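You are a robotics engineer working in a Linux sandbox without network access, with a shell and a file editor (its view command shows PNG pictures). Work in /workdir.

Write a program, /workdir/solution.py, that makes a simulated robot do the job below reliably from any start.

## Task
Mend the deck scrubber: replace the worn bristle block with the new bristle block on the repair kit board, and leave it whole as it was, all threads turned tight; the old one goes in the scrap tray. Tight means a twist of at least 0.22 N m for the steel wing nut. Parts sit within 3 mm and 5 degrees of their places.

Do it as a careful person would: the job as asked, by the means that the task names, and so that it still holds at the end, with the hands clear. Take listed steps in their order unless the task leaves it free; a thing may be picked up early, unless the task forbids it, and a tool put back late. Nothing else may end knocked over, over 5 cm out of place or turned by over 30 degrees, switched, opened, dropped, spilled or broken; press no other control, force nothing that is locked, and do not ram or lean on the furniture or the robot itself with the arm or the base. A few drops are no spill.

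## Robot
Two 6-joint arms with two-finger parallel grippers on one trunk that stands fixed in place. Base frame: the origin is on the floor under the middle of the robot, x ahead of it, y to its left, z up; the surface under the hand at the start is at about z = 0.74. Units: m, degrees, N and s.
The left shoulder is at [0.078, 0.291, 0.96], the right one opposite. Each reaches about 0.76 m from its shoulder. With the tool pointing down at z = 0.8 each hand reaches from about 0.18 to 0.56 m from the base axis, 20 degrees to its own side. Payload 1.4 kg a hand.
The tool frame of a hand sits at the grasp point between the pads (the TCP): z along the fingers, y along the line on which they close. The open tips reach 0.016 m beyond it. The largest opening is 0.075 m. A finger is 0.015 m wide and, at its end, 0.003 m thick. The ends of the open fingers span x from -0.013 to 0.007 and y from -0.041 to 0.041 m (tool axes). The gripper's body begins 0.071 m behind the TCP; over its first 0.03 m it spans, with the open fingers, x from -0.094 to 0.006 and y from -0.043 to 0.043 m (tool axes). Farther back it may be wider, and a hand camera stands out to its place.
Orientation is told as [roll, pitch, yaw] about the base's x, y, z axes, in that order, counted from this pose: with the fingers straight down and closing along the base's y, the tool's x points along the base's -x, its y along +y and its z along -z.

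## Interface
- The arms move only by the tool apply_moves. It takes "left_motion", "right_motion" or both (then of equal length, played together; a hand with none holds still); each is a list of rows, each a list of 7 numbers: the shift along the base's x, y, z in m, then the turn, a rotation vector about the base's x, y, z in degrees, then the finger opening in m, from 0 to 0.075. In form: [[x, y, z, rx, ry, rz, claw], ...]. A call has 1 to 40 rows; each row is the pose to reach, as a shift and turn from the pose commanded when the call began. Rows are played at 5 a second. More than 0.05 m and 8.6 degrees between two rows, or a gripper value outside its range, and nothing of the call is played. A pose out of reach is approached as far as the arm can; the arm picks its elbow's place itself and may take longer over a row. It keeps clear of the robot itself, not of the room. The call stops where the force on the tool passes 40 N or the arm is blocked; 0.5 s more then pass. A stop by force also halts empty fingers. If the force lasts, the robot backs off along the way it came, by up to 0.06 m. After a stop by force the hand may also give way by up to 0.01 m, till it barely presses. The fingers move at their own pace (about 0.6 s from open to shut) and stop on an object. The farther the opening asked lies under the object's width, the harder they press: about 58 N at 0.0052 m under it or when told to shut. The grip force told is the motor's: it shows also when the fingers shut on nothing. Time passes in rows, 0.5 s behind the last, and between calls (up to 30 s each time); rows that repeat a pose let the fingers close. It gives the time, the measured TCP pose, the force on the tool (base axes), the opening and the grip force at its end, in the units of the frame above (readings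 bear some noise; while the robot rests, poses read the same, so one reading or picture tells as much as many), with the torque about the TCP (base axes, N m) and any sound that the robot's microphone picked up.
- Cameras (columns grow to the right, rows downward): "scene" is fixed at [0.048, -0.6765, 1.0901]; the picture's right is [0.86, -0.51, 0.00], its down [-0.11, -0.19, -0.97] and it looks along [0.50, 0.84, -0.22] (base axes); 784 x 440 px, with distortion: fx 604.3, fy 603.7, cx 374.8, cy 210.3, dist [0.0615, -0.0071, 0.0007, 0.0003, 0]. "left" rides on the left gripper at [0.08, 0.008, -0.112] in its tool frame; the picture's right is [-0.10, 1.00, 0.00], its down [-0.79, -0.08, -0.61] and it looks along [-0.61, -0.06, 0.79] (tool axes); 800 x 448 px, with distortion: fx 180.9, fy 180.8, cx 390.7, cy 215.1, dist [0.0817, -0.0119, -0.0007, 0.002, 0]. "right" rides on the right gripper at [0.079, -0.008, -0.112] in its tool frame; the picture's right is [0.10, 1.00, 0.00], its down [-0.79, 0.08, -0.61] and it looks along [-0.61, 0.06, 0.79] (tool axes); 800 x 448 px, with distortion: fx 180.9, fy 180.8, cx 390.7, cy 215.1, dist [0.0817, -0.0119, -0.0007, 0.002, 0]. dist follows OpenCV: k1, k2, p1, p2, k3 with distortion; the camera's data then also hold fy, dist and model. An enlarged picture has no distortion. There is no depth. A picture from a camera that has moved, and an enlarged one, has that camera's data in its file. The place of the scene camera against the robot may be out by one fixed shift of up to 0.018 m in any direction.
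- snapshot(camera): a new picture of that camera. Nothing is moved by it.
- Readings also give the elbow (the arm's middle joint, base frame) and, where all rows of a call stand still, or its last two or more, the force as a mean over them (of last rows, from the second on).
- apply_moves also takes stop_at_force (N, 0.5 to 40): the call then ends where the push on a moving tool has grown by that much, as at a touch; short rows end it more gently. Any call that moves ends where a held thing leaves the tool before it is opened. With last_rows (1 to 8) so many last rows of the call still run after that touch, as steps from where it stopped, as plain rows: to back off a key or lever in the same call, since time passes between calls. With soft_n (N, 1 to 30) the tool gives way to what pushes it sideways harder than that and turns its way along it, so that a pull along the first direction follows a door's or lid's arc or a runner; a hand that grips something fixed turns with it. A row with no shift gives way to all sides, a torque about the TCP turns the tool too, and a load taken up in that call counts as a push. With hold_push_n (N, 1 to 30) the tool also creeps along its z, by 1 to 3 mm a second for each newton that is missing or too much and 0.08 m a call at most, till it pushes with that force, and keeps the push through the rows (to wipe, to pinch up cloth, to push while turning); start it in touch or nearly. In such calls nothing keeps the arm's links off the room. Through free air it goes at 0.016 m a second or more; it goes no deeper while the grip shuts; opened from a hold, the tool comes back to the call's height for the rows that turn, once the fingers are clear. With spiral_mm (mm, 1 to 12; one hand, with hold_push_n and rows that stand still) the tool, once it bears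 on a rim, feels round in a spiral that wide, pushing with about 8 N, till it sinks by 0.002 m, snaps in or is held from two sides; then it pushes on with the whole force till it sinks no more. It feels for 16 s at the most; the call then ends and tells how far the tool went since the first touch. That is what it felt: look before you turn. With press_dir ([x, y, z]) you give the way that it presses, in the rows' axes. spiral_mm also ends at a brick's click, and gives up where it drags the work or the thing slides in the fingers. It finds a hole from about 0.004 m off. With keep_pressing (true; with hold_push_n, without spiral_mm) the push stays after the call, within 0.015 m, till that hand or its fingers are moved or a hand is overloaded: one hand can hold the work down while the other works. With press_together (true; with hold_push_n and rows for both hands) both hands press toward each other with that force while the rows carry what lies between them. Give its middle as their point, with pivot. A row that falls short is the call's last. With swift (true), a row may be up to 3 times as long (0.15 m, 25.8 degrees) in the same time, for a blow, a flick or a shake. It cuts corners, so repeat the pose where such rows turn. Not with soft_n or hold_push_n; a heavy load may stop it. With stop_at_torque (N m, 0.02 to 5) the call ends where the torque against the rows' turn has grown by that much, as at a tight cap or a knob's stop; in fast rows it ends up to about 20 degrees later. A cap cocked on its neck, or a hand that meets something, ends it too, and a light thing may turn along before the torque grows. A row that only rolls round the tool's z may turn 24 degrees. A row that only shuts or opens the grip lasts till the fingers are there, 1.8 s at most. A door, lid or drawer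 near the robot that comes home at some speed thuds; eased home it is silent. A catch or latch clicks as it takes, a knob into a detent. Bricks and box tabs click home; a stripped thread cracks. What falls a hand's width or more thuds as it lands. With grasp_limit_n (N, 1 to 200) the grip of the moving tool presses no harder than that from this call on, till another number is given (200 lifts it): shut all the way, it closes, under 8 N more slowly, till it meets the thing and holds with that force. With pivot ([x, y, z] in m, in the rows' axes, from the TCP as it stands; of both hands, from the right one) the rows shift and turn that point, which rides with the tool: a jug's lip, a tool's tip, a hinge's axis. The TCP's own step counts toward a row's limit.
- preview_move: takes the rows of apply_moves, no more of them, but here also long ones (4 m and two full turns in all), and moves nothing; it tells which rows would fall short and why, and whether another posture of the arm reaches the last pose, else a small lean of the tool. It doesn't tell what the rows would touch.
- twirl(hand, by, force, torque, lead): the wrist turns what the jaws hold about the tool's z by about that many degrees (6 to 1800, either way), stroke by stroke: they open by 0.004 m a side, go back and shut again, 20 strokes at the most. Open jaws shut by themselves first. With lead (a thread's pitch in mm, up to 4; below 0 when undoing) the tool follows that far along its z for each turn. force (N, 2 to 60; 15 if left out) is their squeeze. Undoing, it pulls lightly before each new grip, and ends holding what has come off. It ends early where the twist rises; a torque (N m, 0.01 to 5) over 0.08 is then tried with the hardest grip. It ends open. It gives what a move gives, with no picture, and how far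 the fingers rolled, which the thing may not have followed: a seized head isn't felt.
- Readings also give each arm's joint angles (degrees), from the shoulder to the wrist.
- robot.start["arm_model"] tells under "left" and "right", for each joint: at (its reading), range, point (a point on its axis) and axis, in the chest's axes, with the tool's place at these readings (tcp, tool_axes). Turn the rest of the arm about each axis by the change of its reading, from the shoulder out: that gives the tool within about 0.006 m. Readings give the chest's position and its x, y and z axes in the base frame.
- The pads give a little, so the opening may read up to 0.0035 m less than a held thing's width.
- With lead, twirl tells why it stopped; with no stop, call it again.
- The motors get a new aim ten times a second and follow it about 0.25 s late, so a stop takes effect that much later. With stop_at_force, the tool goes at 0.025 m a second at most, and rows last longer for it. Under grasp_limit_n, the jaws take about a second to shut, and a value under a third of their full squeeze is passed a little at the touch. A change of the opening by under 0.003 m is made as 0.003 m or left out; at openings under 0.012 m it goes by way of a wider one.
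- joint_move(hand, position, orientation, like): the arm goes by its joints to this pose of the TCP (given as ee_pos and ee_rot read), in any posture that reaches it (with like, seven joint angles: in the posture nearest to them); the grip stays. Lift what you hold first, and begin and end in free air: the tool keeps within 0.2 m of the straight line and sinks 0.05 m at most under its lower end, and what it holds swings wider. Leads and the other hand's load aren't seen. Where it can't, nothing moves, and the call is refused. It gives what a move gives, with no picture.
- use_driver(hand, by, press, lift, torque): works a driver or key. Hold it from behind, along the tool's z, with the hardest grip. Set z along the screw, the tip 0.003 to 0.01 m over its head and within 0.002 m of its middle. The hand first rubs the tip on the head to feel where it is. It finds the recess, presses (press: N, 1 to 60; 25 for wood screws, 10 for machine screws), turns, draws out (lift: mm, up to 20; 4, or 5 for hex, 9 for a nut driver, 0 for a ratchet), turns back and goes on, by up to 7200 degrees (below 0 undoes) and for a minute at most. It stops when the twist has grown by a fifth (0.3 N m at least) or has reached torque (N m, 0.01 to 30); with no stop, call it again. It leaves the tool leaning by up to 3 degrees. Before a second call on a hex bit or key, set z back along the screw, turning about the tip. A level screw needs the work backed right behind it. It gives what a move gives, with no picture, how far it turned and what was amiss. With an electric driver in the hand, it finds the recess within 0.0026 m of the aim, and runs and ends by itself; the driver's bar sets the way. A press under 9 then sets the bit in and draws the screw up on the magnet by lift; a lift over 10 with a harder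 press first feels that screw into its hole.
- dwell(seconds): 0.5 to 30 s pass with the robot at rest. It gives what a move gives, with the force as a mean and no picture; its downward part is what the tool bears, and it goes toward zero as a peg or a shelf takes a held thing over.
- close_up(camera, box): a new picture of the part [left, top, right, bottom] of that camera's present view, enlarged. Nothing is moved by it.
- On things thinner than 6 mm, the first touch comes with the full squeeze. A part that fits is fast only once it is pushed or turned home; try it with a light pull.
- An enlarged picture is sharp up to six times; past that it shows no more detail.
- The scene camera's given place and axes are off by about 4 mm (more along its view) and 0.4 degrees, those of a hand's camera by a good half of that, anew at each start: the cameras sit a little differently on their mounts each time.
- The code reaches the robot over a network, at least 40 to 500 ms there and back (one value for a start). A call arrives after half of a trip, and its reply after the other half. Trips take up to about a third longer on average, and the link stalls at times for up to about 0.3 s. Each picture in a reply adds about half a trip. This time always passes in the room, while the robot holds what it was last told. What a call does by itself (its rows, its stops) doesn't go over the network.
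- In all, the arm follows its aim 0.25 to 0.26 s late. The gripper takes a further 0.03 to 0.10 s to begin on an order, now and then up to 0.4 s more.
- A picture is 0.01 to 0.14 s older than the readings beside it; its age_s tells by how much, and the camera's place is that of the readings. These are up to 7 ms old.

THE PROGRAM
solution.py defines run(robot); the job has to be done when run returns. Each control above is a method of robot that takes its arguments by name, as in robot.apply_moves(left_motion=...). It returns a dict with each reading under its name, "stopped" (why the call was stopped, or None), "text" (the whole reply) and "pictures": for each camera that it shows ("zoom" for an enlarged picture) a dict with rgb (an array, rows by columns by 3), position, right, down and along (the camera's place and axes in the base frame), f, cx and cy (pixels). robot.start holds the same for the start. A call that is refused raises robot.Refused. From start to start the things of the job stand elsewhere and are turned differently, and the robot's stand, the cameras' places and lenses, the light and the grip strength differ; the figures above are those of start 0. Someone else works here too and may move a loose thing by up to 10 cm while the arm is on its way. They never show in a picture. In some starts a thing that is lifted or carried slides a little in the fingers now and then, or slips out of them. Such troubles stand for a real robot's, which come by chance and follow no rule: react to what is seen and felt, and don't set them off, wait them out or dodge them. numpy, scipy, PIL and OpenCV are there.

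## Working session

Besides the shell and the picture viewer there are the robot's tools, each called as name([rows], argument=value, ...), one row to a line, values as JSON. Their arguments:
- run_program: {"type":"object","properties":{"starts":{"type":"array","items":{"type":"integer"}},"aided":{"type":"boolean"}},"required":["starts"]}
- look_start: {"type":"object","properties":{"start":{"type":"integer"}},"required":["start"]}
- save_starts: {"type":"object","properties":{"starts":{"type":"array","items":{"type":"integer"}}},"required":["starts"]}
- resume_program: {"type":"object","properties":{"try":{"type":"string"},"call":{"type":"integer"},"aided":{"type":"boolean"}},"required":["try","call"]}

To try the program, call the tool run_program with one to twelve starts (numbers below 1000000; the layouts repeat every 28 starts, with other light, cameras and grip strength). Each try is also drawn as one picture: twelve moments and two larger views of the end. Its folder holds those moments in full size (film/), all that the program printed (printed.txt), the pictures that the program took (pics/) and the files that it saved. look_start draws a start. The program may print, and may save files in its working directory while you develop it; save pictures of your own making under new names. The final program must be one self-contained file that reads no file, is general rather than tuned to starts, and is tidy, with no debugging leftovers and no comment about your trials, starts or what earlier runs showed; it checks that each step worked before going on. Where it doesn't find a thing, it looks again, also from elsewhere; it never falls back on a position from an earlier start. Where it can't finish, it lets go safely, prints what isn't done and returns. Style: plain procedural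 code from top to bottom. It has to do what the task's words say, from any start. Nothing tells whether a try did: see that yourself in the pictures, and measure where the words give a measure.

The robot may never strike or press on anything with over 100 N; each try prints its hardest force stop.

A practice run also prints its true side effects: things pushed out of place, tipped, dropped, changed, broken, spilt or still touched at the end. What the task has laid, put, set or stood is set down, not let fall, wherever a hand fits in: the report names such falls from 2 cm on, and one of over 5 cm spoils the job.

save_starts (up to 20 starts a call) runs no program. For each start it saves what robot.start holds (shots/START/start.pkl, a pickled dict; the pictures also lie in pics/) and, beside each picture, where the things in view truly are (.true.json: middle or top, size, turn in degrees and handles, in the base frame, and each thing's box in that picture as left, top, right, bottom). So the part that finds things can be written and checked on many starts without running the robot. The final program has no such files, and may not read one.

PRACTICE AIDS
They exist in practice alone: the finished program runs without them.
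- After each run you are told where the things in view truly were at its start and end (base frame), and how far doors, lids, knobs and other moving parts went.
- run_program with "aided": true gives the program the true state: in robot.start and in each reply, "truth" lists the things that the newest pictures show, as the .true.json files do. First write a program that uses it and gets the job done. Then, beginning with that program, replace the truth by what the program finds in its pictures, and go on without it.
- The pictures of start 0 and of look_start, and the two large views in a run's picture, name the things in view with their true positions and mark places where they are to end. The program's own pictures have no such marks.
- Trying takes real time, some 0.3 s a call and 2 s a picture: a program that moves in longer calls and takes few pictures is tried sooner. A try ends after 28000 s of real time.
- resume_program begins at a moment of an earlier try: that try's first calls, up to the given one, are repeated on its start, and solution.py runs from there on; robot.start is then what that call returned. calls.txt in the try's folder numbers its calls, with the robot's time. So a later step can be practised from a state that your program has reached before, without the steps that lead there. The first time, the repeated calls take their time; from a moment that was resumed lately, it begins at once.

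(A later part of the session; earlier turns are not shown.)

```bash
cd /workdir/dev/s; cat c_vision.py d_arm.py
```

```text
# ---------------------------------------------------------------- fitting shapes to a picture
# A scene is a list of (shape, pose in the camera's frame).

WIDE_VIEW, WORK_VIEW, LOW_VIEW, TIP_VIEW = [190, 10, 590, 234], [220, 70, 560, 260], [220, 130, 560, 320], [315, 150, 465, 234]
SHADES = dict(red=(16, -7, -9), blue=(-8, -2, 10), gold=(9, 1, -10), orange=(18, -2, -16), wood=(6, 0, -6),
              grey=(-5, -5, -3), black=(-5, -5, -5), dark=(-10, -10, -10))
HUES = dict(red=(358, 12, 0.22), orange=(21, 11, 0.42), gold=(42, 13, 0.5), blue=(217, 15, 0.3))


def project(view, points):
    depth = np.maximum(points[..., 2], 0.1)
    x, y = points[..., 0] / depth, points[..., 1] / depth
    if 'dist' in view:
        k1, k2, p1, p2, k3 = view['dist']
        r2 = x * x + y * y
        gain = 1 + r2 * (k1 + r2 * (k2 + r2 * k3))
        x, y = x * gain + 2 * p1 * x * y + p2 * (r2 + 2 * x * x), y * gain + p1 * (r2 + 2 * y * y) + 2 * p2 * x * y
        x = np.where(r2 > 5.5, 1e3, x)
    return np.stack([view['cx'] + view['f'] * x, view['cy'] + view.get('fy', view['f']) * y], -1)


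def camera_pose(view):
    return pose(square(np.array([view['right'], view['down'], view['along']]).T), np.array(view['position']) * 1000)


def in_picture(view, points, border=4):
    pixels, (height, width) = project(view, points), view['rgb'].shape[:2]
    return (points[..., 2] > 20) & (pixels >= border).all(-1) & (pixels < (width - border, height - border)).all(-1)


def tint(view, colour):
    """How much each pixel looks like this colour, from 0 to 1."""
    if 'hsv' not in view:
        view['hsv'] = cv2.cvtColor(cv2.GaussianBlur(view['rgb'].astype(np.float32) / 255, (0, 0), 0.8), cv2.COLOR_RGB2HSV)
    if colour not in view:
        hue, saturation, value = cv2.split(view['hsv'])
        middle, width, faintest = HUES[colour]
        ramps = ((width - np.abs(wrap(hue - middle))) / 6, (saturation - faintest) / 0.1, (value - 0.12) / 0.06)
        view[colour] = cv2.morphologyEx(np.clip(np.array(ramps) + 0.5, 0, 1).prod(0), cv2.MORPH_CLOSE, np.ones((9, 9)))
    return view[colour]


def lookup(image, pixels):
    u, v = np.rint(pixels[..., 0]).astype(int), np.rint(pixels[..., 1]).astype(int)
    height, width = image.shape
    return np.where((u >= 0) & (u < width) & (v >= 0) & (v < height), image[v.clip(0, height - 1), u.clip(0, width - 1)], 0)


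def trace(scene, rays, shrink=0.0):
    """Depth (in ray lengths) and colour of the first solid on each ray from the camera."""
    depth, colour = np.full(len(rays), np.inf), np.full(len(rays), '', 'U8')
    for shape, T in scene:
        eye, local = inverse(T)[:3, 3], rays @ T[:3, :3]
        for body in shape:
            slope = body.planes[:, :3] @ local.T
            cut = -(body.planes[:, :3] @ eye + body.planes[:, 3] + shrink)[:, None] / np.where(slope == 0, 1e-12, slope)
            enter, leave = np.where(slope < 0, cut, 0).max(0), np.where(slope >= 0, cut, np.inf).min(0)
            hit = (enter < leave) & (enter < depth)
            depth[hit], colour[hit] = enter[hit], body.colour
    return depth, colour


def outline(view, shape, T, screens, gap=6):
    """Points along the visible edges of a shape, and the edges' directions, in the shape's frame."""
    eye, starts, ends = inverse(T)[:3, 3], [], []
    for body in shape:
        if body.edges:
            left, right = ((body.left * (eye - body.a)).sum(1) > 0), ((body.right * (eye - body.a)).sum(1) > 0)
            drawn = (left != right) | (left & right & body.sharp)
            starts.append(body.a[drawn])
            ends.append(body.b[drawn])
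    starts, along = np.vstack(starts), np.vstack(ends) - np.vstack(starts)
    lengths = np.linalg.norm(along, axis=1)
    counts = np.ceil(lengths / 0.7).astype(int)
    edge = np.repeat(np.arange(len(counts)), counts)
    stride = along[edge] / counts[edge, None]
    points = starts[edge] + stride * (np.arange(len(edge)) - (np.cumsum(counts) - counts)[edge] + 0.5)[:, None]
    run = np.linalg.norm(project(view, carry(T, points + stride)) - project(view, carry(T, points)), axis=1)
    seen = np.diff(np.cumsum(run * in_picture(view, carry(T, points))) // gap, prepend=0) > 0
    seen[seen] = trace([(shape, T)] + screens, carry(T, points[seen]), 0.2)[0] >= 1
    return points[seen], (along / lengths[:, None])[edge[seen]]


def rays_through(view, pixels):
    return np.c_[(pixels - (view['cx'], view['cy'])) / view['f'], np.ones(len(pixels))]


def nearest_edges(view, scene, points, directions, reach):
    """For each outline point of the scene's first shape: the picture's edge near it, the way across, and a weight.

    Far off, only the step in colour that the scene foretells counts; close by, any edge that is not against it."""
    if 'smooth' not in view:
        view['smooth'] = cv2.GaussianBlur(np.sqrt(view['rgb'].astype(np.float32) / 255), (0, 0), 0.7)
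    pixels = project(view, carry(scene[0][1], points))
    along = project(view, carry(scene[0][1], points + 0.1 * directions)) - pixels
    along /= np.linalg.norm(along, axis=1)[:, None] + 1e-12
    across = along[:, ::-1] * (-1, 1)
    sides = trace(scene, rays_through(view, np.vstack([pixels + 2 * across, pixels - 2 * across])))[1]
    foretold = np.subtract(*np.array([SHADES.get(side, (0, 0, 0)) for side in sides]).reshape(2, -1, 3)) / 100
    size = np.linalg.norm(foretold, axis=1)

    steps = np.arange(-reach - 1.5, reach + 1.51, 0.5)
    grid = pixels[:, None] + steps[:, None] * across[:, None]
    profile = sum(cv2.remap(view['smooth'], (grid + k * along[:, None]).astype(np.float32), None, cv2.INTER_LINEAR,
                            borderMode=cv2.BORDER_REPLICATE) for k in range(-2, 3))
    change, steps = (profile[:, 4:] - profile[:, :-4]) / 10, steps[3:-3]
    agreed = (change * foretold[:, None]).sum(-1) / (size[:, None] + 1e-9)
    grey = change.mean(-1)
    strength = np.sqrt(grey ** 2 + 3 * ((change - grey[..., None]) ** 2).sum(-1)) * (agreed > -0.004)
    if reach > 4 and np.mean(size > 0.05) > 0.15:
        strength = 1.7 * agreed.clip(0) * (size > 0.05)[:, None]

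    before, peak, after = strength[:, :-2], strength[:, 1:-1], strength[:, 2:]
    merit = np.where((peak >= before) & (peak > after), peak * np.exp(-0.5 * (steps / (0.7 * reach)) ** 2), 0)
    best = np.arange(len(points)), merit.argmax(1)
    before, peak, after = before[best], peak[best], after[best]
    offset = steps[best[1]] + 0.5 * np.clip(0.5 * (before - after) / np.minimum(before - 2 * peak + after, -1e-9), -1, 1)
    return pixels + offset[:, None] * across, across, (merit[best] > 0) * np.clip((peak - 0.004) / 0.03, 0, 1)


def fit(view, shape, T, screens, reaches=(8, 5, 3, 2), spread=(20, 20, 20, 10, 10, 10), riders=()):
    """Pull a shape onto the picture's edges; `spread` is how far (mm, degrees) it may be from T in its own axes.

    Screens and riders may hide it; the riders' poses count from the shape's. Gives the pose, the share of the visible
    outline that lies on edges, and the number of points on that outline."""
    first, stiffness = T, np.diag(1 / np.square(spread, dtype=float))
    for reach in reaches:
        others = screens + [(other, T @ where) for other, where in riders]
        points, directions = outline(view, shape, T, others, 10 if reach > 4 else 6)
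        if len(points) < 8:
            return first, 0.0, 0
        found, across, weight = nearest_edges(view, [(shape, T)] + others, points, directions, reach)
        for power in (1, 1, 2, 2):
            misses = [((project(view, carry(T @ twist(step), points)) - found) * across).sum(1)
                      for step in np.eye(7, 6, -1) * 0.01]
            J = (np.array(misses[1:]) - misses[0]).T / 0.01
            trust = weight / (1 + (misses[0] / (0.3 * reach)) ** 2) ** power
            T = T @ twist(-np.linalg.solve(J.T @ (J * trust[:, None]) + stiffness,
                                           J.T @ (trust * misses[0]) + stiffness @ untwist(inverse(first) @ T)))
    return T, np.mean(np.minimum(2 * weight, 1) * np.exp(-0.5 * (misses[0] / 0.7) ** 2)), len(points)


def best_fit(view, shape, guesses, screens, reaches, spread):
    """The best of the fits from several guesses, and its score."""
    fits = [fit(view, shape, guess, screens, reaches, spread) for guess in guesses]
    return max(fits, key=lambda found: found[1] * found[2] ** 0.5)[:2]


def around(T, distance):
    return [T @ place(x * distance, y * distance) for x, y in ((0, 0), (1, 0), (-1, 0), (0, 1), (0, -1))]


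def evidence(view, colour, screens):
    """For each pixel, how much it speaks for this colour; nothing where a known thing is the cause."""
    image = ((tint(view, colour) - 0.4) / 0.6).astype(np.float32)
    for shape, T in screens:
        for body in shape:
            corners = carry(T, body.points)
            pixels = project(view, corners)[(corners[:, 2] > 5) & (np.abs(project(view, corners)) < 5000).all(1)]
            if body.colour in (colour, 'dark') and len(pixels) > 2:
                cv2.fillConvexPoly(image, cv2.convexHull(pixels.astype(np.int32)), 0)
    return image


def coloured_points(view, shape, T, gap):
    """Points about `gap` apart on those faces of a shape at T that are turned to the camera, by colour."""
    eye, corners = inverse(view['frame'])[:3, 3], carry(T, np.vstack([body.points for body in shape]))
    sight = corners.mean(0) - eye
    sideways = np.linalg.svd(sight[None])[2][1:]
    spans = (corners - corners.mean(0)) @ sideways.T * 1.3
    grid = np.meshgrid(*[np.arange(low, high, gap) for low, high in zip(spans.min(0), spans.max(0))])
    rays = sight + np.stack(grid, -1).reshape(-1, 2) @ sideways
    depth, colours = trace([(shape, place(*-eye) @ T)], rays)
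    return {colour: eye + rays[colours == colour] * depth[colours == colour, None] for colour in HUES if colour in colours}


def search(view, shape, T, screens, reach, step, turns):
    """Slide a shape about on its level and turn it, to where its colours fit best. Gives the pose and its merit (up to 1)."""
    line = np.arange(-reach, reach + 0.1, step)
    shifts = np.stack(np.meshgrid(line, line, [0]), -1).reshape(-1, 1, 3)
    images = {body.colour: None for body in shape if body.colour in HUES}
    images = {colour: evidence(view, colour, screens) for colour in images}
    size = np.ptp(np.vstack([body.points for body in shape]), axis=0)
    found = []
    for turn in turns:
        turned = place(*T[:3, 3], turn) @ pose(T[:3, :3])
        patches = coloured_points(view, shape, turned, np.sqrt(size[0] * size[1]) / 15)
        score = sum(lookup(images[colour], project(view, carry(view['frame'], points + shifts))).sum(1)
                    for colour, points in patches.items())
        found.append((score.max(), place(*shifts[score.argmax(), 0]) @ turned, sum(map(len, patches.values()))))
    score, T, count = max(found, key=lambda entry: entry[0])
    return T, score / count


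def transformed(shape, T):
    return [solid(carry(T, body.points), body.colour, body.edges) for body in shape]


# ---------------------------------------------------------------- the hands: where they truly are, and moving them
# All goals are true tool poses in the holder's frame. Each hand learns from its own camera by how much its joints
# read wrong and where the holder stands (its `belief`: six joint offsets, then the holder's x, y, z and yaw).

def read_pose(hand):
    reply = hand.job.reply
    R = Rotation.from_euler('xyz', reply[hand.name + '_ee_rot'], degrees=True).as_matrix() @ DOWN
    return pose(R, np.array(reply[hand.name + '_ee_pos']) * 1000)


def new_hand(job, name, side):
    hand = SimpleNamespace(name=name, side=side, job=job, arm=arm_model(job.reply, name), belief=np.zeros(10), trim=np.zeros(6),
                           doubt=np.diag(np.square([1.5] * 3 + [3.0] * 3 + [0] * 4)), mount=None, load=None, claw=75.0)
    hand.command = hand.aim = hand.goal = read_pose(hand)
    hand.last_seen = angles(hand)
    return hand


def angles(hand):
    return np.array(hand.job.reply[hand.name + '_joint angles'])[JOINTS]


def opening(hand):
    return hand.job.reply[hand.name + '_gripper_width'] * 1000


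def holder_frame(hand):
    return place(*hand.belief[6:])


def true_pose(hand, belief=None):
    belief = hand.belief if belief is None else belief
    error = inverse(forward(hand.arm, angles(hand))[0]) @ forward(hand.arm, angles(hand) + belief[:6])[0]
    return inverse(place(*belief[6:])) @ read_pose(hand) @ error


def learn(hand, seen):
    """One step of a Kalman filter, from a tool pose that was seen."""
    hand.doubt += np.diag(np.r_[0.15 + 0.01 * np.abs(angles(hand) - hand.last_seen), np.zeros(4)] ** 2)
    hand.last_seen, before = angles(hand), hand.belief
    for _ in range(3):
        now = true_pose(hand)
        J = np.array([difference(now, true_pose(hand, hand.belief + step)) for step in np.eye(10) * 0.01]).T / 0.01
        gain = hand.doubt @ J.T @ np.linalg.inv(J @ hand.doubt @ J.T + np.diag([0.1 ** 2] * 6))
        hand.belief = before + gain @ (difference(now, seen) + J @ (hand.belief - before))
    hand.doubt = hand.doubt - gain @ J @ hand.doubt


def reachable(hand, *goals):
    """Whether the arm gets to all these goals with its elbow bent and its joints clear of their stops."""
    limits = hand.arm.limits + hand.belief[:6, None] + np.outer([2, 2, 24, 2, 2, 1.5], [1, -1])
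    wanted = [holder_frame(hand) @ goal for goal in goals]
    return all(backward(hand.arm, T, np.r_[hand.arm.rest[:5], np.clip(attitude(T)[5], -100, 100)], limits)[1] < 0.5 for T in wanted)


def play(hand, poses, **options):
    """Play a list of commanded poses. Tells why the robot stopped early, if it did."""
    job = hand.job
    for first in range(0, len(poses), 40):
        options[hand.name + '_motion'] = [[*map(float, difference(hand.command, T) / (1000, 1000, 1000, 1, 1, 1)), hand.claw / 1000]
                                          for T in poses[first:first + 40]]
        job.reply = job.robot.apply_moves(**options)
        hand.command = poses[first:first + 40][-1]
        raw(hand)  # DBG
        if job.reply['stopped']:
            hand.command = hand.aim = read_pose(hand)
            hand.goal, hand.trim = true_pose(hand), np.zeros(6)
        if hand.load:
            hand.load.pose = true_pose(hand) @ hand.held
            if opening(hand) < hand.width - 2:
                lost, hand.load = hand.load, None
                raise Trouble('the %s slipped out of the fingers' % lost.name)
        if job.reply['stopped']:
            return job.reply['stopped']
    return None


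def move(hand, *goals, step=10, turn=6, **options):
    """Go through the goals in rows of at most `step` mm and `turn` degrees."""
    joints, last, poses = angles(hand) + hand.belief[:6], hand.command, []
    for hand.goal in goals:
        wanted = holder_frame(hand) @ hand.goal
        joints = backward(hand.arm, wanted, joints, hand.arm.limits + [-10, 10])[0]
        hand.aim = wanted @ inverse(forward(hand.arm, joints)[0]) @ forward(hand.arm, joints - hand.belief[:6])[0]
        leg = difference(last, moved(hand.aim, hand.trim))
        count = int(max(1, np.ceil(np.linalg.norm(leg[:3]) / step - 0.05), np.ceil(np.linalg.norm(leg[3:]) / turn - 0.05)))
        poses += [moved(last, leg * (k + 1) / count) for k in range(count)]
        last = poses[-1]
    return play(hand, poses, **options)


def way_to(hand, goals):
    """Poses that take the fingertips straight through the goals; the fins never swing past the robot's side."""
    frame = holder_frame(hand)
    marks = [attitude(frame @ T) for T in [true_pose(hand), *goals]]
    return [inverse(frame) @ from_attitude(a + share * (b - a)) for a, b in zip(marks, marks[1:])
            for share in np.linspace(0, 1, int(np.linalg.norm((b - a)[3:]) // 7.5) + 2)[1:]]


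def travel(hand, *goals, step=35):
    """Go through free air."""
    for _ in range(2):
        hand.trim = np.zeros(6)
        stopped = move(hand, *way_to(hand, goals), step=step, turn=8)
        lag = difference(read_pose(hand), hand.command)
        if not stopped and np.linalg.norm(lag[:3]) < 15 and np.linalg.norm(lag[3:]) < 6:
            return
        note('RESYNC', lag, stopped, hand.job.reply['text'][:200].replace('\n', ' '))  # DBG
        hand.command, goals = read_pose(hand), goals[-1:]
    raise Trouble('the %s hand does not get where it has to go' % hand.name)


def lifted(T, height):
    """The tool pose T, raised as far as is needed to have the fingertips at this height."""
    return raised(T, max(0, height - carry(T, FINGERTIP)[2]))


def fly(hand, goal):
    """Go to a goal by a way that leads over everything on the board."""
    if np.linalg.norm(difference(true_pose(hand), goal) / (20, 20, np.inf, 15, 15, 15)) > 1:
        travel(hand, lifted(true_pose(hand), 90), lifted(goal, 90), goal)
    else:
        travel(hand, goal)


def park(hand):
    """Take a hand up and back to its own side."""
    goal = inverse(holder_frame(hand)) @ tool((300, 330 * hand.side, 960), 0, 10)
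    if np.linalg.norm(difference(true_pose(hand), goal)) > 30:
        travel(hand, lifted(true_pose(hand), 110), goal)


def jaws(hand, claw, **options):
    hand.claw = claw
    play(hand, [hand.command] * 3, **options)
    return opening(hand)


def shortfall(hand):
    """By how much the soft joints miss their aim, along the holder's axes."""
    return difference(read_pose(hand), hand.aim)[:3] @ holder_frame(hand)[:3, :3]


def correct(hand, gain):
    """Make up for the shortfall in later moves."""
    hand.trim += gain * np.clip(difference(read_pose(hand), hand.aim), -5, 5)


def settle(hand, goal, within=0.6):
    """Creep up on a goal in free air."""
    for _ in range(6):
        move(hand, goal)
        if np.linalg.norm(shortfall(hand) * (1, 1, 0.4)) < within:
            return
        correct(hand, 0.4)


def descend(hand, goal, heights=(11, 0)):
    """Come down on a goal in stages, each of which corrects the one before. Tells how far above it the hand has stopped."""
    for height in heights:
        correct(hand, 0.8)
        move(hand, raised(goal, height), step=5)
    note('   descend', difference(true_pose(hand), goal)[:3])  # DBG
    return true_pose(hand)[2, 3] - goal[2, 3]


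def grasp(hand, goal, width, **options):
    """Come down around a thing and shut the fingers. If they don't meet its width, open them and go back up."""
    claw, hover = hand.claw, hand.goal
    if descend(hand, goal) < 3.5 and abs(jaws(hand, 0, **options) - width) < 1.8:
        return True
    show(hand, 'MISSED')  # DBG
    jaws(hand, claw)
    move(hand, hover)
    return False


def release(hand, claw, rise):
    hand.load = None
    jaws(hand, claw)
    move(hand, raised(hand.goal, rise))
```

```bash
cd /workdir/dev/s; cat e_find.py f1_nut.py
```

```text
# ---------------------------------------------------------------- looking

def new_part(job, name, shape, T, fixed=False):
    """A thing on the board with its pose in the holder's frame; a fixed one sits in the holder and helps to find it."""
    job.parts[name] = SimpleNamespace(name=name, shape=shape, pose=T, fixed=fixed)
    return job.parts[name]


def picture(hand, box):
    view = dict(hand.job.robot.close_up(camera=hand.name, box=box)['pictures']['zoom'])
    view['frame'] = (inverse(camera_pose(view)) @ read_pose(hand) if hand.mount is None else hand.mount) @ inverse(true_pose(hand))
    return view


def calibrate(hand):
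    """Find the open fingertips against the bare table, which tells how the camera sits on its mount."""
    for y in (190, 100, 280):
        travel(hand, tool((410, y * hand.side, 945), 0, 25))
        view = picture(hand, TIP_VIEW)
        mount, score = best_fit(view, finger_shape(opening(hand)), around(view['frame'] @ true_pose(hand), 3), [],
                                (14, 8, 5, 3, 2), (4, 4, 4, 0.1, 0.1, 0.1))
        note('mount', hand.name, untwist(inverse(view['frame'] @ true_pose(hand)) @ mount), score)  # DBG
        if score > 0.22:
            hand.mount = mount
            return
    raise Trouble('the %s camera does not show its fingers' % hand.name)


def hand_screens(hand, without=None):
    """What rides with the hand and hides the view."""
    load = [(hand.load.shape, hand.mount @ hand.held)] if hand.load and hand.load is not without else []
    return [(finger_shape(opening(hand), 1.5), hand.mount)] + load


def screens(hand, view, without):
    """Everything known that may hide a part from this hand's camera."""
    parts = [part for part in hand.job.parts.values() if part is not without and part is not hand.load]
    return [(part.shape, view['frame'] @ part.pose) for part in parts] + hand_screens(hand, without)


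def assembly(job):
    return [body for part in job.parts.values() if part.fixed for body in transformed(part.shape, part.pose)]


def register(hand, view, frame, far):
    """Fit the holder and all that sits in it; from far off first along with the board, which it stands a little loose on."""
    fixed, fingers = assembly(hand.job), hand_screens(hand)
    loose = [(part.shape, part.pose) for part in hand.job.parts.values() if not part.fixed and part is not hand.load]
    if far:
        frame = fit(view, fixed + BOARD, frame, fingers, (20, 12, 7), riders=[item for item in loose if item[0] is not hand.job.parts['board'].shape])[0]
    return fit(view, fixed, frame, fingers, (5, 3, 2, 2) if far else (7, 5, 3, 2, 2), riders=loose)


def align(hand, view):
    """Bring the view and the hand's belief into line with how the holder shows in the view. Tells whether it does show."""
    fits = [register(hand, view, view['frame'], False)]
    for guess in around(view['frame'], 5) + around(view['frame'], 11)[1:]:
        fits.append(register(hand, view, guess, True))
        frame, score, count = max(fits, key=lambda found: found[1])
        if len(fits) >= 3 and score > 0.52:
            break
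    note('look', hand.name, difference(true_pose(hand), inverse(frame) @ hand.mount), np.array([f[1] for f in fits]), count)  # DBG
    view['score'] = score  # DBG
    if score > 0.45 and count > 100:
        view['frame'] = frame
        learn(hand, inverse(frame) @ hand.mount)
    record(hand, view)  # DBG
    return view['frame'] is frame


def look(hand, box=WORK_VIEW):
    """A picture of the holder from where the hand is."""
    view = picture(hand, box)
    if not align(hand, view):
        hand.lost = True
        raise Trouble('the %s hand has lost sight of the holder' % hand.name)
    return view


def find_holder(hand):
    """Look for the holder from high up, by its colours and then by its edges."""
    job = hand.job
    for x, y in ((430, 100), (370, 20), (440, 200), (330, 160)):
        travel(hand, inverse(holder_frame(hand)) @ tool((x, y * hand.side, 965), 0, 10))
        view, fingers = picture(hand, WIDE_VIEW), hand_screens(hand)
        T = inverse(holder_frame(hand)) @ place(x + 30, 0, BOARD_LEVEL)
        for reach, step, turns in ((200, 10, range(-90, 91, 6)), (15, 3, range(-8, 9, 2))):
            T, merit = search(view, assembly(job), T, fingers, reach, step, turns)
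        T = holder_frame(hand) @ T
        note('holder', hand.name, T[:3, 3], heading(T), merit)  # DBG
        hand.belief[6:] = *T[:3, 3], heading(T)
        hand.doubt[6:, 6:] += np.diag(np.square([20, 20, 5, 4]))
        view['frame'] = hand.mount @ inverse(true_pose(hand))
        if merit > 0.1 and align(hand, view):
            hand.lost = False
            return view
    raise Trouble('the scrubber is nowhere to be seen')


def brass(view, slot):
    """How much of a slot shows bright new bristles."""
    points = [(x, slot + y, 52) for x in range(25, 66, 10) for y in (-8, 0, 8)]
    return lookup(tint(view, 'gold'), project(view, carry(view['frame'], points))).mean()


def see(hand, view, part, guesses, spread, reaches=(10, 6, 3, 2)):
    """Fit a part to a view. Gives its pose and the score of the fit."""
    T, score = best_fit(view, part.shape, [view['frame'] @ guess for guess in guesses], screens(hand, view, part), reaches, spread)
    T = inverse(view['frame']) @ T
    note('see', part.name, untwist(T), score)  # DBG
    record(hand, view, part.name, {part.name: T}, score)  # DBG
    return T, score


def take(hand, part, guess, spread, box):
    """Measure how a part sits in the fingers."""
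    view = picture(hand, box)
    T, score = see(hand, view, part, around(true_pose(hand) @ guess, 2), spread)
    if score < 0.35:
        raise Trouble('the %s does not show in the fingers' % part.name)
    note('   held', part.name, untwist(inverse(true_pose(hand) @ guess) @ T))  # DBG
    if hand.load is not part:
        hand.load, hand.width = part, opening(hand)
    hand.held, part.pose, part.fixed = inverse(true_pose(hand)) @ T, T, False


def holding(hand, T):
    """The tool pose that has the held part at T."""
    return T @ inverse(hand.held)


# ---------------------------------------------------------------- the wing nut
# Its angle is that of the wing which points to the blocks, and grows as it is undone.

PITCH, NUT_FREE, WING, HUB = 1.25, 35.5, 2.8, 15.4
TIGHT = 0.45


def wing_grip(job, angle):
    """The near wing between the fingertips; the hand can go right round the stud like this."""
    return place(z=job.nut_level, yaw=angle) @ tool((-14, 0, 12), 0, job.nut_lean)


def hub_grip(job, angle):
    """The hub between the fingertips, so that they drive the wings like a fork."""
    return place(z=job.nut_level, yaw=angle) @ tool((-2, 0, 2), 0, 40, at=TIP_CORNER)


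def choose_nut_hand(job):
    for job.nut_lean in (7, 10, 13, 16):
        for hand in job.hands:
            if reachable(hand, *[raised(wing_grip(job, angle), 12) for angle in (-98, -45, 0, 45, 78)]):
                return hand
    raise Trouble('the wing nut is out of reach')


def wind_to(job, angle):
    """Note that the nut has turned to this angle."""
    job.turned += angle - job.nut_angle
    job.nut_level = np.clip(job.nut_level + (angle - job.nut_angle) * PITCH / 360, NUT_SEAT, NUT_FREE)
    job.nut_angle = angle
    job.parts['wing nut'].pose = place(z=job.nut_level, yaw=angle + 90)


def see_wings(job, hand):
    """Look at the nut on the stud. Tells by how much its angle differs from what was thought."""
    nut = job.parts['wing nut']
    guesses = [nut.pose @ place(yaw=turn) for turn in range(0, 180, 12)]
    T, score = see(hand, look(hand), nut, guesses, (0.3, 0.3, 2, 0.1, 0.1, 10), (6, 4, 3, 2))
    if score < 0.3:
        raise Trouble('the wing nut does not show on the stud')
    change = wrap(heading(T) - heading(nut.pose), 180)
    job.nut_level += 0.25 * (T[2, 3] - job.nut_level)
    wind_to(job, job.nut_angle + change)
    return change


def torque(hand):
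    return abs(hand.job.reply[hand.name + '_moment'][2])


def grip_nut(job, sense, caught):
    """Grip the nut for a stroke; gives the grip and the angle at which the stroke ends.

    Near its seat the wing that comes in to the blocks rubs past a corner, which takes the stronger grip on the hub."""
    hand = job.nut_hand

    def plan():
        job.nut_angle = wrap(job.nut_angle + 8 + 10 * sense, 180) - 8 - 10 * sense
        low, ahead = caught or job.nut_level < NUT_SEAT + 2.8, sense * job.nut_angle
        if low and -63 < ahead < -31:
            return hub_grip, 28 if sense > 0 else 0
        return wing_grip, -57 * sense if low and ahead < -31 else 90 * sense - 8

    for _ in range(6):
        grip = plan()[0]
        hand.claw = 22 if grip is hub_grip else 13
        travel(hand, raised(grip(job, min(job.nut_angle, 83)), 24))
        change = see_wings(job, hand)
        if abs(change) < 10 and plan()[0] is grip and grasp(hand, grip(job, min(job.nut_angle, 83)), HUB if grip is hub_grip else WING):
            return plan()
    raise Trouble('the fingers do not get hold of the wing nut')


def stroke(job, sense, caught):
    """Grip the nut, turn it on and let go. Gives the torque that stopped it, or 0."""
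    hand = job.nut_hand
    grip, end = grip_nut(job, sense, caught)
    angle, pinch, stall = min(job.nut_angle, 83), opening(hand), 0
    trail = []  # DBG
    while sense * (end - angle) > 1 and not stall:
        if grip is wing_grip and torque(hand) < 0.2:
            stopped = move(hand, *[grip(job, a) for a in np.linspace(angle, end, int(abs(end - angle) / 6) + 2)[1:]], stop_at_torque=0.25)
            angle = wrap(heading(true_pose(hand)) + 180) if stopped else end
        else:
            angle += np.clip(end - angle, -3, 3)
            move(hand, grip(job, angle))
        reached = wrap(heading(true_pose(hand)) + 180)
        trail.append('%d:%.0f/%.2f/%.1f%s' % (angle, reached, job.reply[hand.name + '_moment'][2], opening(hand), job.reply.get('sound') or ''))  # DBG
        if grip is hub_grip:
            stall = torque(hand) * (torque(hand) > (1.8 if sense > 0 else 1.1))
        elif opening(hand) > pinch + 1.5 or sense < 0 and torque(hand) > TIGHT and not 28 < -reached < 55:
            stall = torque(hand)
    note('stroke', grip.__name__, 'from', job.nut_angle, 'turned', job.turned, 'level', job.nut_level, 't', job.reply['time'], ' '.join(trail))  # DBG
    reached = wrap(heading(true_pose(hand)) + 180)
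    wind_to(job, reached if grip is wing_grip else reached - sense * min(15, abs(reached - job.nut_angle)))
    hand.goal = grip(job, reached)
    release(hand, 22 if grip is hub_grip else 13, 24)
    return stall


def unscrew(job):
    """Turn the nut until its thread has run out and its wings stand along the bar."""
    hand, stall = job.nut_hand, 0
    fly(hand, raised(wing_grip(job, -90), 50))
    see_wings(job, hand)
    for _ in range(45):
        if job.turned > (NUT_FREE - NUT_SEAT) / PITCH * 360 + 220 and abs(wrap(job.nut_angle - 85, 180)) < 12:
            return
        stall = stroke(job, 1, stall > 0)
    raise Trouble('the wing nut does not come loose')


def tighten(job):
    hand, stall = job.nut_hand, 0
    fly(hand, raised(wing_grip(job, 80), 50))
    see_wings(job, hand)
    for _ in range(45):
        stall = stroke(job, -1, stall > 0)
        if stall and job.nut_level < NUT_SEAT + 1.5 and not 31 < wrap(job.nut_angle, 180) < 55:
            note('TIGHT', stall, 'angle', job.nut_angle, 'turned', job.turned)  # DBG
            return
    raise Trouble('the wing nut does not get tight')


def pick_nut(job):
    """Take the nut by its far wing, which leaves it in the camera's sight."""
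    hand, nut = job.nut_hand, job.parts['wing nut']
    grip = tool((0, -14, 12), -90, 10)
    hand.claw = 13
    for height in (50, 24, 24, 24):
        nut.pose = place(*nut.pose[:3, 3], wrap(heading(nut.pose), 180))
        fly(hand, raised(nut.pose @ grip, height))
        guesses = [guess @ place(yaw=turn) for guess in around(nut.pose, 3) for turn in (-12, 0, 12)]
        T, score = see(hand, look(hand), nut, guesses, (4, 4, 0.3, 0.1, 0.1, 10))
        if score < 0.4:
            raise Trouble('the wing nut is not where it was')
        nut.pose = place(*T[:3, 3], heading(T))
        if height < 50 and grasp(hand, nut.pose @ grip, WING):
            return take(hand, nut, inverse(grip), (3, 3, 3, 3, 3, 3), TIP_VIEW)
    raise Trouble('the fingers do not get hold of the wing nut')


def lay_nut_aside(job):
    hand, nut = job.nut_hand, job.parts['wing nut']
    spot = place(-25, 60, PLATE_TOP) if job.slot < 0 else place(-68, 170, 0)
    pick_nut(job)
    move(hand, raised(hand.goal, STUD_TOP + 6 - nut.pose[2, 3]), step=3)
    look(hand)
    take(hand, nut, hand.held, (3, 3, 3, 3, 3, 3), TIP_VIEW)
    if nut.pose[2, 3] < STUD_TOP:
        raise Trouble('the wing nut does not come off')
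    travel(hand, holding(hand, place(-27, 0, STUD_TOP + 6)), holding(hand, lifted(spot, 50)), holding(hand, raised(spot, 20)), step=15)
    descend(hand, holding(hand, raised(spot, -1)))
    nut.pose = place(*nut.pose[:2, 3], spot[2, 3], heading(nut.pose))
    release(hand, 13, 40)


def put_nut_on(job):
    hand, nut = job.nut_hand, job.parts['wing nut']
    over = place(z=STUD_TOP + 4)
    pick_nut(job)
    travel(hand, raised(hand.goal, STUD_TOP + 6 - nut.pose[2, 3]), holding(hand, raised(over, 2)), step=15)
    for _ in range(4):
        take(hand, nut, hand.held, (3, 3, 3, 3, 3, 3), TIP_VIEW)
        for _ in range(3):
            settle(hand, holding(hand, over), 0.4)
            look(hand)
            if np.linalg.norm((true_pose(hand) @ hand.held)[:2, 3]) < 0.6:
                break
        move(hand, holding(hand, place(z=NUT_FREE - 2)), step=1.5)
        look(hand)
        take(hand, nut, hand.held, (3, 3, 3, 3, 3, 3), TIP_VIEW)
        if nut.pose[2, 3] < NUT_FREE + 1.8 and np.linalg.norm(nut.pose[:2, 3]) < 2.5:
            job.nut_level, job.nut_angle, job.turned = NUT_FREE, heading(nut.pose) + 90, 0
            wind_to(job, job.nut_angle)
            return release(hand, 13, 24)
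        move(hand, holding(hand, over), step=3)
    raise Trouble('the wing nut does not go onto the stud')
```

```bash
cd /workdir/dev/s; cat f2_bar.py f3_blocks.py f9_run.py x_dbg.py
```

```text
# ---------------------------------------------------------------- the clamp bar
# In its place the blocks leave room for the fingers only at its ends, and it is too heavy to be carried by one end.
# So its left end is raised over the stud and swung out about the right pin; there it can be taken by its middle.

BAR_END, BAR_MIDDLE, BAR_WIDTH = tool((0, 121, 2), -90, 38, at=TIP_CORNER), tool((0, 0, 3.5), -90, 15), 21.5
SWING, OVER_STUD, RESTING = 24, 13, -4.3
BAR_SPREAD = (5, 5, 5, 4, 8, 4)


def swung(yaw, pitch):
    return place(0, -PIN_Y, BAR_SEAT, yaw) @ pose(rotation([pitch, 0, 0])) @ place(0, PIN_Y)


def unrolled(T):
    along = T[:3, 1]
    return place(*T[:3, 3], np.degrees(np.arctan2(-along[0], along[1]))) @ pose(rotation([np.degrees(np.arcsin(along[2])), 0, 0]))


def on_pin(bar):
    x, y, z = carry(bar.pose, (0, -PIN_Y, 0))
    return np.hypot(x, y + PIN_Y) < 5 and z < 28


def in_place(bar):
    return np.abs(carry(bar.pose, [(0, -PIN_Y, 0), (0, PIN_Y, 0)]) - [(0, -PIN_Y, BAR_SEAT), (0, PIN_Y, BAR_SEAT)]).max() < 3.5


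def see_bar(job, height=70):
    hand, bar = job.left, job.parts['clamp bar']
    bar.fixed = False
    fly(hand, raised(unrolled(bar.pose) @ BAR_MIDDLE, height))
    T, score = see(hand, look(hand), bar, around(bar.pose, 5), BAR_SPREAD, (14, 8, 5, 3, 2))
    if score < 0.55:
        raise Trouble('the clamp bar is not where it was')
    bar.pose = T


def take_bar_end(job):
    hand, bar = job.left, job.parts['clamp bar']
    goal = (swung(0, 0) if bar.fixed else unrolled(bar.pose)) @ BAR_END
    hand.claw = 33
    for height in (60, 24, 24, 24):
        fly(hand, raised(goal, height))
        look(hand)
        if height < 60 and grasp(hand, goal, BAR_WIDTH):
            hand.load, hand.width, hand.held, bar.fixed = bar, opening(hand), inverse(BAR_END), False
            return
    raise Trouble('the fingers do not get hold of the clamp bar')


def take_bar_middle(job):
    hand, bar = job.left, job.parts['clamp bar']
    hand.claw = 35
    for _ in range(3):
        see_bar(job, 24)
        goal = unrolled(bar.pose) @ raised(BAR_MIDDLE, 0)
        if grasp(hand, goal, BAR_WIDTH):
            return take(hand, bar, inverse(BAR_MIDDLE), BAR_SPREAD, LOW_VIEW)
    raise Trouble('the fingers do not get hold of the clamp bar')


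def swing_bar_out(job):
    hand, bar = job.left, job.parts['clamp bar']
    take_bar_end(job)
    move(hand, *[swung(0, pitch) @ BAR_END for pitch in np.linspace(0, OVER_STUD, 5)[1:]], step=4)
    correct(hand, 0.8)
    move(hand, *[swung(yaw, OVER_STUD) @ BAR_END for yaw in np.linspace(0, SWING, 5)], step=6)
    move(hand, *[swung(SWING, pitch) @ BAR_END for pitch in np.linspace(OVER_STUD, RESTING, 5)[1:]], step=5)
    release(hand, 35, 30)
    bar.pose = swung(SWING, RESTING) @ pose(rotation([0, -9, 0]))


def swing_bar_in(job):
    hand, bar = job.left, job.parts['clamp bar']
    take_bar_end(job)
    swing = heading(unrolled(bar.pose))
    move(hand, *[swung(swing, pitch) @ BAR_END for pitch in np.linspace(RESTING, OVER_STUD, 5)[1:]], step=5)
    correct(hand, 0.8)
    move(hand, *[swung(yaw, OVER_STUD) @ BAR_END for yaw in np.linspace(swing, 0, 5)], step=6)
    for _ in range(3):
        for pitch in (OVER_STUD, 6):
            move(hand, swung(0, pitch) @ BAR_END, step=3)
            look(hand)
            settle(hand, swung(0, pitch) @ BAR_END, 0.8)
        move(hand, swung(0, -0.5) @ BAR_END, step=3)
        show(hand, 'bar down')  # DBG
        if bar.pose[2, 3] < BAR_SEAT + 6:
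            bar.pose = swung(0, 0)
            return release(hand, 33, 50)
    raise Trouble('the clamp bar does not go down over the stud')


def lay_bar_aside(job):
    hand, bar, spot = job.left, job.parts['clamp bar'], place(-75, 0, 0)
    take_bar_middle(job)
    move(hand, raised(hand.goal, 40 - carry(bar.pose, (0, -PIN_Y, 0))[2]), step=4)
    take(hand, bar, hand.held, BAR_SPREAD, LOW_VIEW)
    travel(hand, holding(hand, raised(spot, 32)), step=15)
    descend(hand, holding(hand, raised(spot, -1)))
    bar.pose = place(*bar.pose[:2, 3], 0, heading(bar.pose))
    release(hand, 35, 50)


def hang_bar_on_pin(job):
    hand, bar = job.left, job.parts['clamp bar']
    over = raised(swung(SWING, 0), 20)
    take_bar_middle(job)
    travel(hand, raised(hand.goal, 36), holding(hand, raised(over, 2)), step=15)
    for _ in range(4):
        for _ in range(4):
            look(hand)
            take(hand, bar, hand.held, BAR_SPREAD, LOW_VIEW)
            miss = carry(bar.pose, (0, -PIN_Y, 0)) - carry(over, (0, -PIN_Y, 0))
            note('   hole', miss)  # DBG
            if np.linalg.norm(miss * (1, 1, 0.3)) < 1:
                break
            settle(hand, holding(hand, over))
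        move(hand, holding(hand, raised(swung(SWING, 0), 6)), step=2)
        look(hand)
        take(hand, bar, hand.held, BAR_SPREAD, LOW_VIEW)
        if on_pin(bar):
            move(hand, holding(hand, swung(SWING, RESTING)), step=3)
            release(hand, 35, 40)
            bar.pose = swung(SWING, RESTING) @ pose(rotation([0, -9, 0]))
            return
        move(hand, holding(hand, raised(over, 4)), step=3)
    raise Trouble('the clamp bar does not go onto its pin')


def take_bar_off(job):
    swing_bar_out(job)
    see_bar(job)
    lay_bar_aside(job)


def put_bar_back(job):
    bar = job.parts['clamp bar']
    see_bar(job)
    hang_bar_on_pin(job)
    see_bar(job)
    swing_bar_in(job)
    see_bar(job)
    if not in_place(bar):
        raise Trouble('the clamp bar is not in its place')
    bar.pose, bar.fixed = swung(0, 0), True


# ---------------------------------------------------------------- the bristle blocks

LEANS = (20, 25, 30, 35, 40, 45)
BLOCK_SPREAD, HELD_SPREAD = (5, 5, 6, 1, 1, 8), (4, 3, 4, 3, 5, 3)
MOUTH_X, CLEAR_X = -31, -54


def block_grip(yaw, lean):
    return tool((9, 0, 15.5), yaw, lean)


def in_slot(job, x, z=0):
    return place(x, job.slot, PLATE_TOP + z)


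def slot_lean(job, hand):
    return next((lean for lean in LEANS if reachable(hand, *[in_slot(job, x, z) @ block_grip(0, lean)
                                                             for x in (SEATED_X, CLEAR_X) for z in (0, 55)])), None)


def locate_tray(job):
    hand, tray = job.left, job.parts['scrap tray']
    for x, y in ((20, 200), (-60, 160), (20, 300)):
        travel(hand, lifted(true_pose(hand), 90), tool((x, y, 170), -heading(holder_frame(hand)), 15))
        view = picture(hand, WIDE_VIEW)
        T = tray.pose
        for reach, step, turns in ((150, 10, range(-90, 90, 15)), (12, 2, range(-12, 13, 3))):
            T, merit = search(view, TRAY, T, screens(hand, view, tray), reach, step, turns)
        note('tray', untwist(T), merit)  # DBG
        record(hand, view, 'tray', {tray.name: T}, merit)  # DBG
        if merit > 0.4:
            tray.pose = place(*T[:3, 3], wrap(heading(T), 180))
            return
    raise Trouble('the scrap tray is nowhere to be seen')


def scrap_worn_block(job):
    hand, worn, tray = job.left, job.parts['worn block'], job.parts['scrap tray']
    locate_tray(job)
    grip = block_grip(0, slot_lean(job, hand))
    hand.claw = 41
    for height in (60, 24, 24, 24):
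        fly(hand, raised(worn.pose @ grip, height))
        look(hand)
        if height < 60 and grasp(hand, worn.pose @ grip, 32.2, grasp_limit_n=20):
            break
    else:
        raise Trouble('the fingers do not get hold of the worn block')
    show(hand, 'worn')  # DBG
    hand.load, hand.width, hand.held, worn.fixed = worn, opening(hand), inverse(true_pose(hand)) @ worn.pose, False
    for x in (14, -6, MOUTH_X):
        move(hand, holding(hand, in_slot(job, x, 0.3)), step=4)
        show(hand, 'pull')  # DBG
    jaws(hand, 0, grasp_limit_n=200)
    look(hand)
    take(hand, worn, hand.held, HELD_SPREAD, WORK_VIEW)
    if worn.pose[0, 3] > -22:
        raise Trouble('the worn block does not slide out')
    spot = raised(tray.pose, TRAY_FLOOR)
    travel(hand, *[holding(hand, T) for T in (in_slot(job, CLEAR_X, 12), in_slot(job, CLEAR_X, 30), place(CLEAR_X, 165, 42), raised(spot, 38))], step=20)
    descend(hand, holding(hand, raised(spot, -1)))
    show(hand, 'tray')  # DBG
    worn.pose = spot
    release(hand, 48, 70)


def see_block(hand, view, block, reach):
    """Find the new block within `reach` of where it was, by its colours and then by its edges."""
    hiding, T = screens(hand, view, block), block.pose
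    if reach > 30:
        T = search(view, block.shape, T, hiding, reach, 8, range(0, 360, 20))[0]
    T, merit = max((search(view, block.shape, T @ place(yaw=flip), hiding, 22, 2, range(-24, 25, 6)) for flip in (0, 180)), key=lambda found: found[1])
    T, score = see(hand, view, block, around(T, 2.5), BLOCK_SPREAD, (8, 5, 3, 2))
    note('   merit', merit)  # DBG
    if merit > 0.25 and score > 0.35:
        block.pose = T
    return block.pose is T


def find_new_block(job):
    hand = job.right
    block = job.parts.get('new block') or new_part(job, 'new block', NEW_BLOCK, place(20, -220))
    for x, y in ((10, -200), (-60, -200), (10, -300), (70, -150)):
        travel(hand, lifted(true_pose(hand), 90), tool((x, y, 175), -heading(holder_frame(hand)) / 2, 25))
        view = picture(hand, WIDE_VIEW)
        align(hand, view)
        block.pose = place(x, y)
        if see_block(hand, view, block, 160):
            return
    raise Trouble('the new block is nowhere to be seen')


def has_room(job, goal, claw, part):
    """Whether the open hand and its camera keep off the table and all other parts."""
    fingers = np.vstack([body.points for body in finger_shape(claw)])
    body = [(x, y, z) for x in (-94, -40, 6) for y in (-43, 0, 43) for z in (-71, -100)]
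    camera = [(x, y, z) for x in (40, 70, 98) for y in (-28, 0, 28) for z in (-95, -130)]
    points = carry(goal, np.vstack([fingers, body, camera]))
    solids = [body for other in job.parts.values() if other is not part for body in transformed(other.shape, other.pose)]
    return points[:, 2].min() > part.pose[2, 3] + 4 and all(
        (points @ body.planes[:, :3].T + body.planes[:, 3]).max(1).min() > 4 for body in solids)


def plan_block_grip(job):
    """A grip on the new block, and where to take it: to the slot if that grip serves, else to be set down better turned."""
    hand, block = job.right, job.parts['new block']
    grips = [(yaw, lean) for lean in LEANS for yaw in (0, 180, 90, -90)
             if reachable(hand, *[raised(block.pose @ block_grip(yaw, lean), z) for z in (0, 55)])
             and has_room(job, block.pose @ block_grip(yaw, lean), 72 if yaw % 180 else 48, block)]
    for yaw, lean in grips:
        if yaw == 0 and reachable(hand, *[in_slot(job, x, 5) @ block_grip(0, lean) for x in (SEATED_X, CLEAR_X)]):
            return yaw, lean, None
    for turn in sorted(range(-150, 151, 15), key=abs):
        spot = place(-38, -205, 0, turn)
        for yaw, lean in grips:
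            if reachable(hand, spot @ block_grip(yaw, lean), raised(spot, 55) @ block_grip(yaw, lean)) and has_room(
                    job, spot @ block_grip(yaw, lean), 72 if yaw % 180 else 48, block):
                return yaw, lean, spot
    raise Trouble('the new block is out of reach')


def pick_new_block(job):
    hand, block = job.right, job.parts['new block']
    for _ in range(3):
        yaw, lean, spot = plan_block_grip(job)
        note('plan', yaw, lean, None if spot is None else heading(spot))  # DBG
        grip, hand.claw = block_grip(yaw, lean), 72 if yaw % 180 else 48
        for height in (90, 52):
            before = block.pose
            fly(hand, raised(block.pose @ grip, height))
            if not see_block(hand, picture(hand, WORK_VIEW), block, 0):
                find_new_block(job)
            if np.linalg.norm(difference(before, block.pose)) > 20:
                break
        else:
            correct(hand, 0.8)
            move(hand, raised(block.pose @ grip, 28), step=8)
            if grasp(hand, block.pose @ grip, 58.4 if yaw % 180 else 32.2):
                show(hand, 'new')  # DBG
                take(hand, block, inverse(grip), HELD_SPREAD, WORK_VIEW)
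                return spot
    raise Trouble('the fingers do not get hold of the new block')


def slide_block_in(job):
    hand, block = job.right, job.parts['new block']
    travel(hand, holding(hand, in_slot(job, CLEAR_X, 12)), step=20)
    for x, z in ((CLEAR_X + 10, 8), (MOUTH_X, 5)):
        look(hand)
        take(hand, block, hand.held, HELD_SPREAD, WORK_VIEW)
        settle(hand, holding(hand, in_slot(job, x, z)), 0.8)
    look(hand)
    move(hand, holding(hand, in_slot(job, MOUTH_X, -1)), step=2)
    jaws(hand, 0, grasp_limit_n=15)
    for x in (-20, -10, 0, 15, SEATED_X + 4):
        move(hand, holding(hand, in_slot(job, x, -1)), step=3)
        show(hand, 'push %d' % x)  # DBG
    look(hand)
    take(hand, block, hand.held, HELD_SPREAD, WORK_VIEW)
    hand.load = None
    jaws(hand, 41, grasp_limit_n=200)
    move(hand, raised(true_pose(hand), 60))
    T, score = see(hand, look(hand), block, around(block.pose, 2), (4, 1, 1, 1, 1, 1))
    if score < 0.35 or np.linalg.norm(T[:3, 3] - in_slot(job, SEATED_X)[:3, 3]) > 2:
        raise Trouble('the new block is not home')
    block.pose, block.fixed = in_slot(job, SEATED_X), True


def fit_new_block(job):
    hand = job.right
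    find_new_block(job)
    block = job.parts['new block']
    for _ in range(4):
        spot = pick_new_block(job)
        lift = raised(hand.goal, 24 - block.pose[2, 3])
        if spot is None:
            travel(hand, lift, holding(hand, place(CLEAR_X, -195, 24)), step=20)
            return slide_block_in(job)
        travel(hand, lift, holding(hand, raised(spot, 24)), step=20)
        descend(hand, holding(hand, raised(spot, -2)))
        show(hand, 'staged')  # DBG
        block.pose = spot
        release(hand, min(75, hand.width + 14), 60)
    raise Trouble('the new block cannot be turned to face the slot')


# ---------------------------------------------------------------- the job

def get_ready(job):
    """Find the scrubber with both hands, and the slot with the worn block."""
    new_part(job, 'board', BOARD, place())
    new_part(job, 'holder', HOLDER, place(), True)
    new_part(job, 'clamp bar', BAR, place(z=BAR_SEAT), True)
    new_part(job, 'wing nut', NUT, place(z=NUT_SEAT))
    new_part(job, 'scrap tray', TRAY, place(29, 235))
    for slot in SLOTS:
        new_part(job, slot, NEW_BLOCK, place(SEATED_X, slot, PLATE_TOP), True)
    shares = np.zeros(len(SLOTS))
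    for hand in job.hands:
        park(hand)
    for hand in job.hands:
        jaws(hand, 75)
        calibrate(hand)
        view = find_holder(hand)
        shares += [brass(view, slot) for slot in SLOTS]
        park(hand)
    note('brass', shares)  # DBG
    job.slot = SLOTS[shares.argmin()]
    new_part(job, 'worn block', WORN_BLOCK, job.parts.pop(job.slot).pose, True)
    job.nut_level, job.nut_angle, job.turned = NUT_SEAT, -90, 0
    job.nut_hand = choose_nut_hand(job)
    note('nut hand', job.nut_hand.name, job.nut_lean)  # DBG


def take_nut_off(job):
    unscrew(job)
    checkpoint(job, 'unscrewed')  # DBG
    lay_nut_aside(job)


def run(robot):
    job = SimpleNamespace(robot=robot, reply=robot.start, parts={})
    job = resumed(robot) or job  # DBG
    if 'left' not in vars(job):  # DBG
     job.left, job.right = job.hands = new_hand(job, 'left', 1), new_hand(job, 'right', -1)
     job.robot = Counting(robot); job.next = 0  # DBG
    steps = [(get_ready, None), (unscrew, 'nut_hand'), (lay_nut_aside, 'nut_hand'), (take_bar_off, 'left'), (scrap_worn_block, 'left'), (fit_new_block, 'right'),
             (put_bar_back, 'left'), (put_nut_on, 'nut_hand'), (tighten, 'nut_hand')]
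    try:
        for step, name in steps[job.next:]:
            note('=====', step.__name__, job.reply['time'])  # DBG
            for hand in job.hands:
                if name and hand is not getattr(job, name):
                    park(hand)
            step(job)
            job.next += 1; checkpoint(job, step.__name__)  # DBG
        for hand in job.hands:
            park(hand)
    except Trouble as trouble:
        note('TROUBLE', trouble)  # DBG
        print('Not done:', trouble)
    finally:
        dump()  # DBG


import pickle
np.set_printoptions(precision=2, suppress=True, linewidth=170)
LOG = []; RAW = []; CALLS = [0]; RESUME = None
NOTES = open('notes.txt', 'w') if 'glob' not in dir() else None
def note(*a):
    print(*[(round(float(v), 2) if isinstance(v, (float, np.floating)) else v) for v in a], file=NOTES, flush=True)
def record(hand, view, tag='', over={}, score=None):
    job = hand.job
    if 'png' not in view: view['png'] = cv2.imencode('.jpg', view['rgb'], [cv2.IMWRITE_JPEG_QUALITY, 97, cv2.IMWRITE_JPEG_SAMPLING_FACTOR, cv2.IMWRITE_JPEG_SAMPLING_FACTOR_444])[1]
    parts = {k: (over.get(k, true_pose(hand) @ hand.held if p is hand.load else p.pose).copy(), p.fixed) for k, p in job.parts.items()}
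    LOG.append(dict(tag=tag, hand=hand.name, png=view['png'], view={k: view[k] for k in ('f', 'cx', 'cy', 'frame', 'position', 'right', 'down', 'along') if k in view}, mount=hand.mount, w=opening(hand),
                    score=view.get('score', 0) if score is None else score, parts=parts, t=job.reply['time'], load=hand.load and hand.load.name, call=CALLS[0]))
    print('      #%d c%d t%.0f' % (len(LOG) - 1, CALLS[0], job.reply['time']), file=NOTES, flush=True)
def raw(hand):
    r = hand.job.reply
    RAW.append(dict(hand=hand.name, call=CALLS[0], cmd=hand.command.copy(), r={k: v for k, v in r.items() if k not in ('pictures', 'truth')}))
    if r.get('sound') or r['stopped'] and 'torque' not in r['stopped']: note('EVENT', CALLS[0], r['time'], r.get('sound'), r['stopped'])
def dump():
    pickle.dump(RAW, open('raw.pkl', 'wb')); pickle.dump(LOG, open('log.pkl', 'wb'))
def scene_shot(job, P, w, tag):
    if not hasattr(job, 'sc'): job.sc = {k: v for k, v in job.robot.snapshot(camera='scene')['pictures']['scene'].items() if k != 'rgb'}
    c = carry(inverse(camera_pose(job.sc)) @ holder_frame(job.left), P); u, v = project(job.sc, c); k = job.sc['f'] * w / c[2] / 2
    r = job.robot.close_up(camera='scene', box=[int(x) for x in (max(0, u - k), max(0, v - k * .56), min(784, u + k), min(440, v + k * .56))])
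    job.n = getattr(job, 'n', 0) + 1
    cv2.imwrite(f's{job.n:03d}_{tag}.png', r['pictures']['zoom']['rgb'][..., ::-1]); return r
def show(hand, tag=''):
    r = hand.job.reply; n = hand.name; R = holder_frame(hand)[:3, :3]
    note(tag, 't', r['time'], 'tip', carry(true_pose(hand), FINGERTIP), 'yaw', wrap(heading(true_pose(hand)) + 180), 'lag', R.T @ difference(read_pose(hand), hand.command)[:3], 'F', R.T @ r[n + '_ft_force'], 'w', opening(hand), r[n + '_finger_force'], r['stopped'] or '', r.get('sound') or '')
class Counting:
    def __init__(self, robot): self.r = robot; self.Refused = robot.Refused; self.start = robot.start
    def __getattr__(self, name):
        def call(**k):
            CALLS[0] += 1
            return getattr(self.r, name)(**k)
        return call
def checkpoint(job, tag):
    robot, reply = job.robot, job.reply; job.robot = None; job.reply = {k: v for k, v in reply.items() if k != 'pictures'}
    pickle.dump((job, CALLS[0]), open(f'cp_{tag}.pkl', 'wb')); job.robot, job.reply = robot, reply
    note('CHECKPOINT', tag, 'call', CALLS[0], 't', reply['time'])
def resumed(robot):
    if not RESUME: return None
    job, CALLS[0] = pickle.load(open(f'/workdir/runs/{RESUME[0]}/cp_{RESUME[1]}.pkl', 'rb')); job.robot = Counting(robot)
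    note('restored', job.reply['time'], robot.start['time']); return job
def tru(job, name, cam='scene'):
    r = job.robot.snapshot(camera=cam)
    return [(carry(inverse(holder_frame(job.left)), np.array(t['centre']) * 1000), t['yaw'], t.get('tilt')) for t in r['truth'] if t['name'] == name]
```

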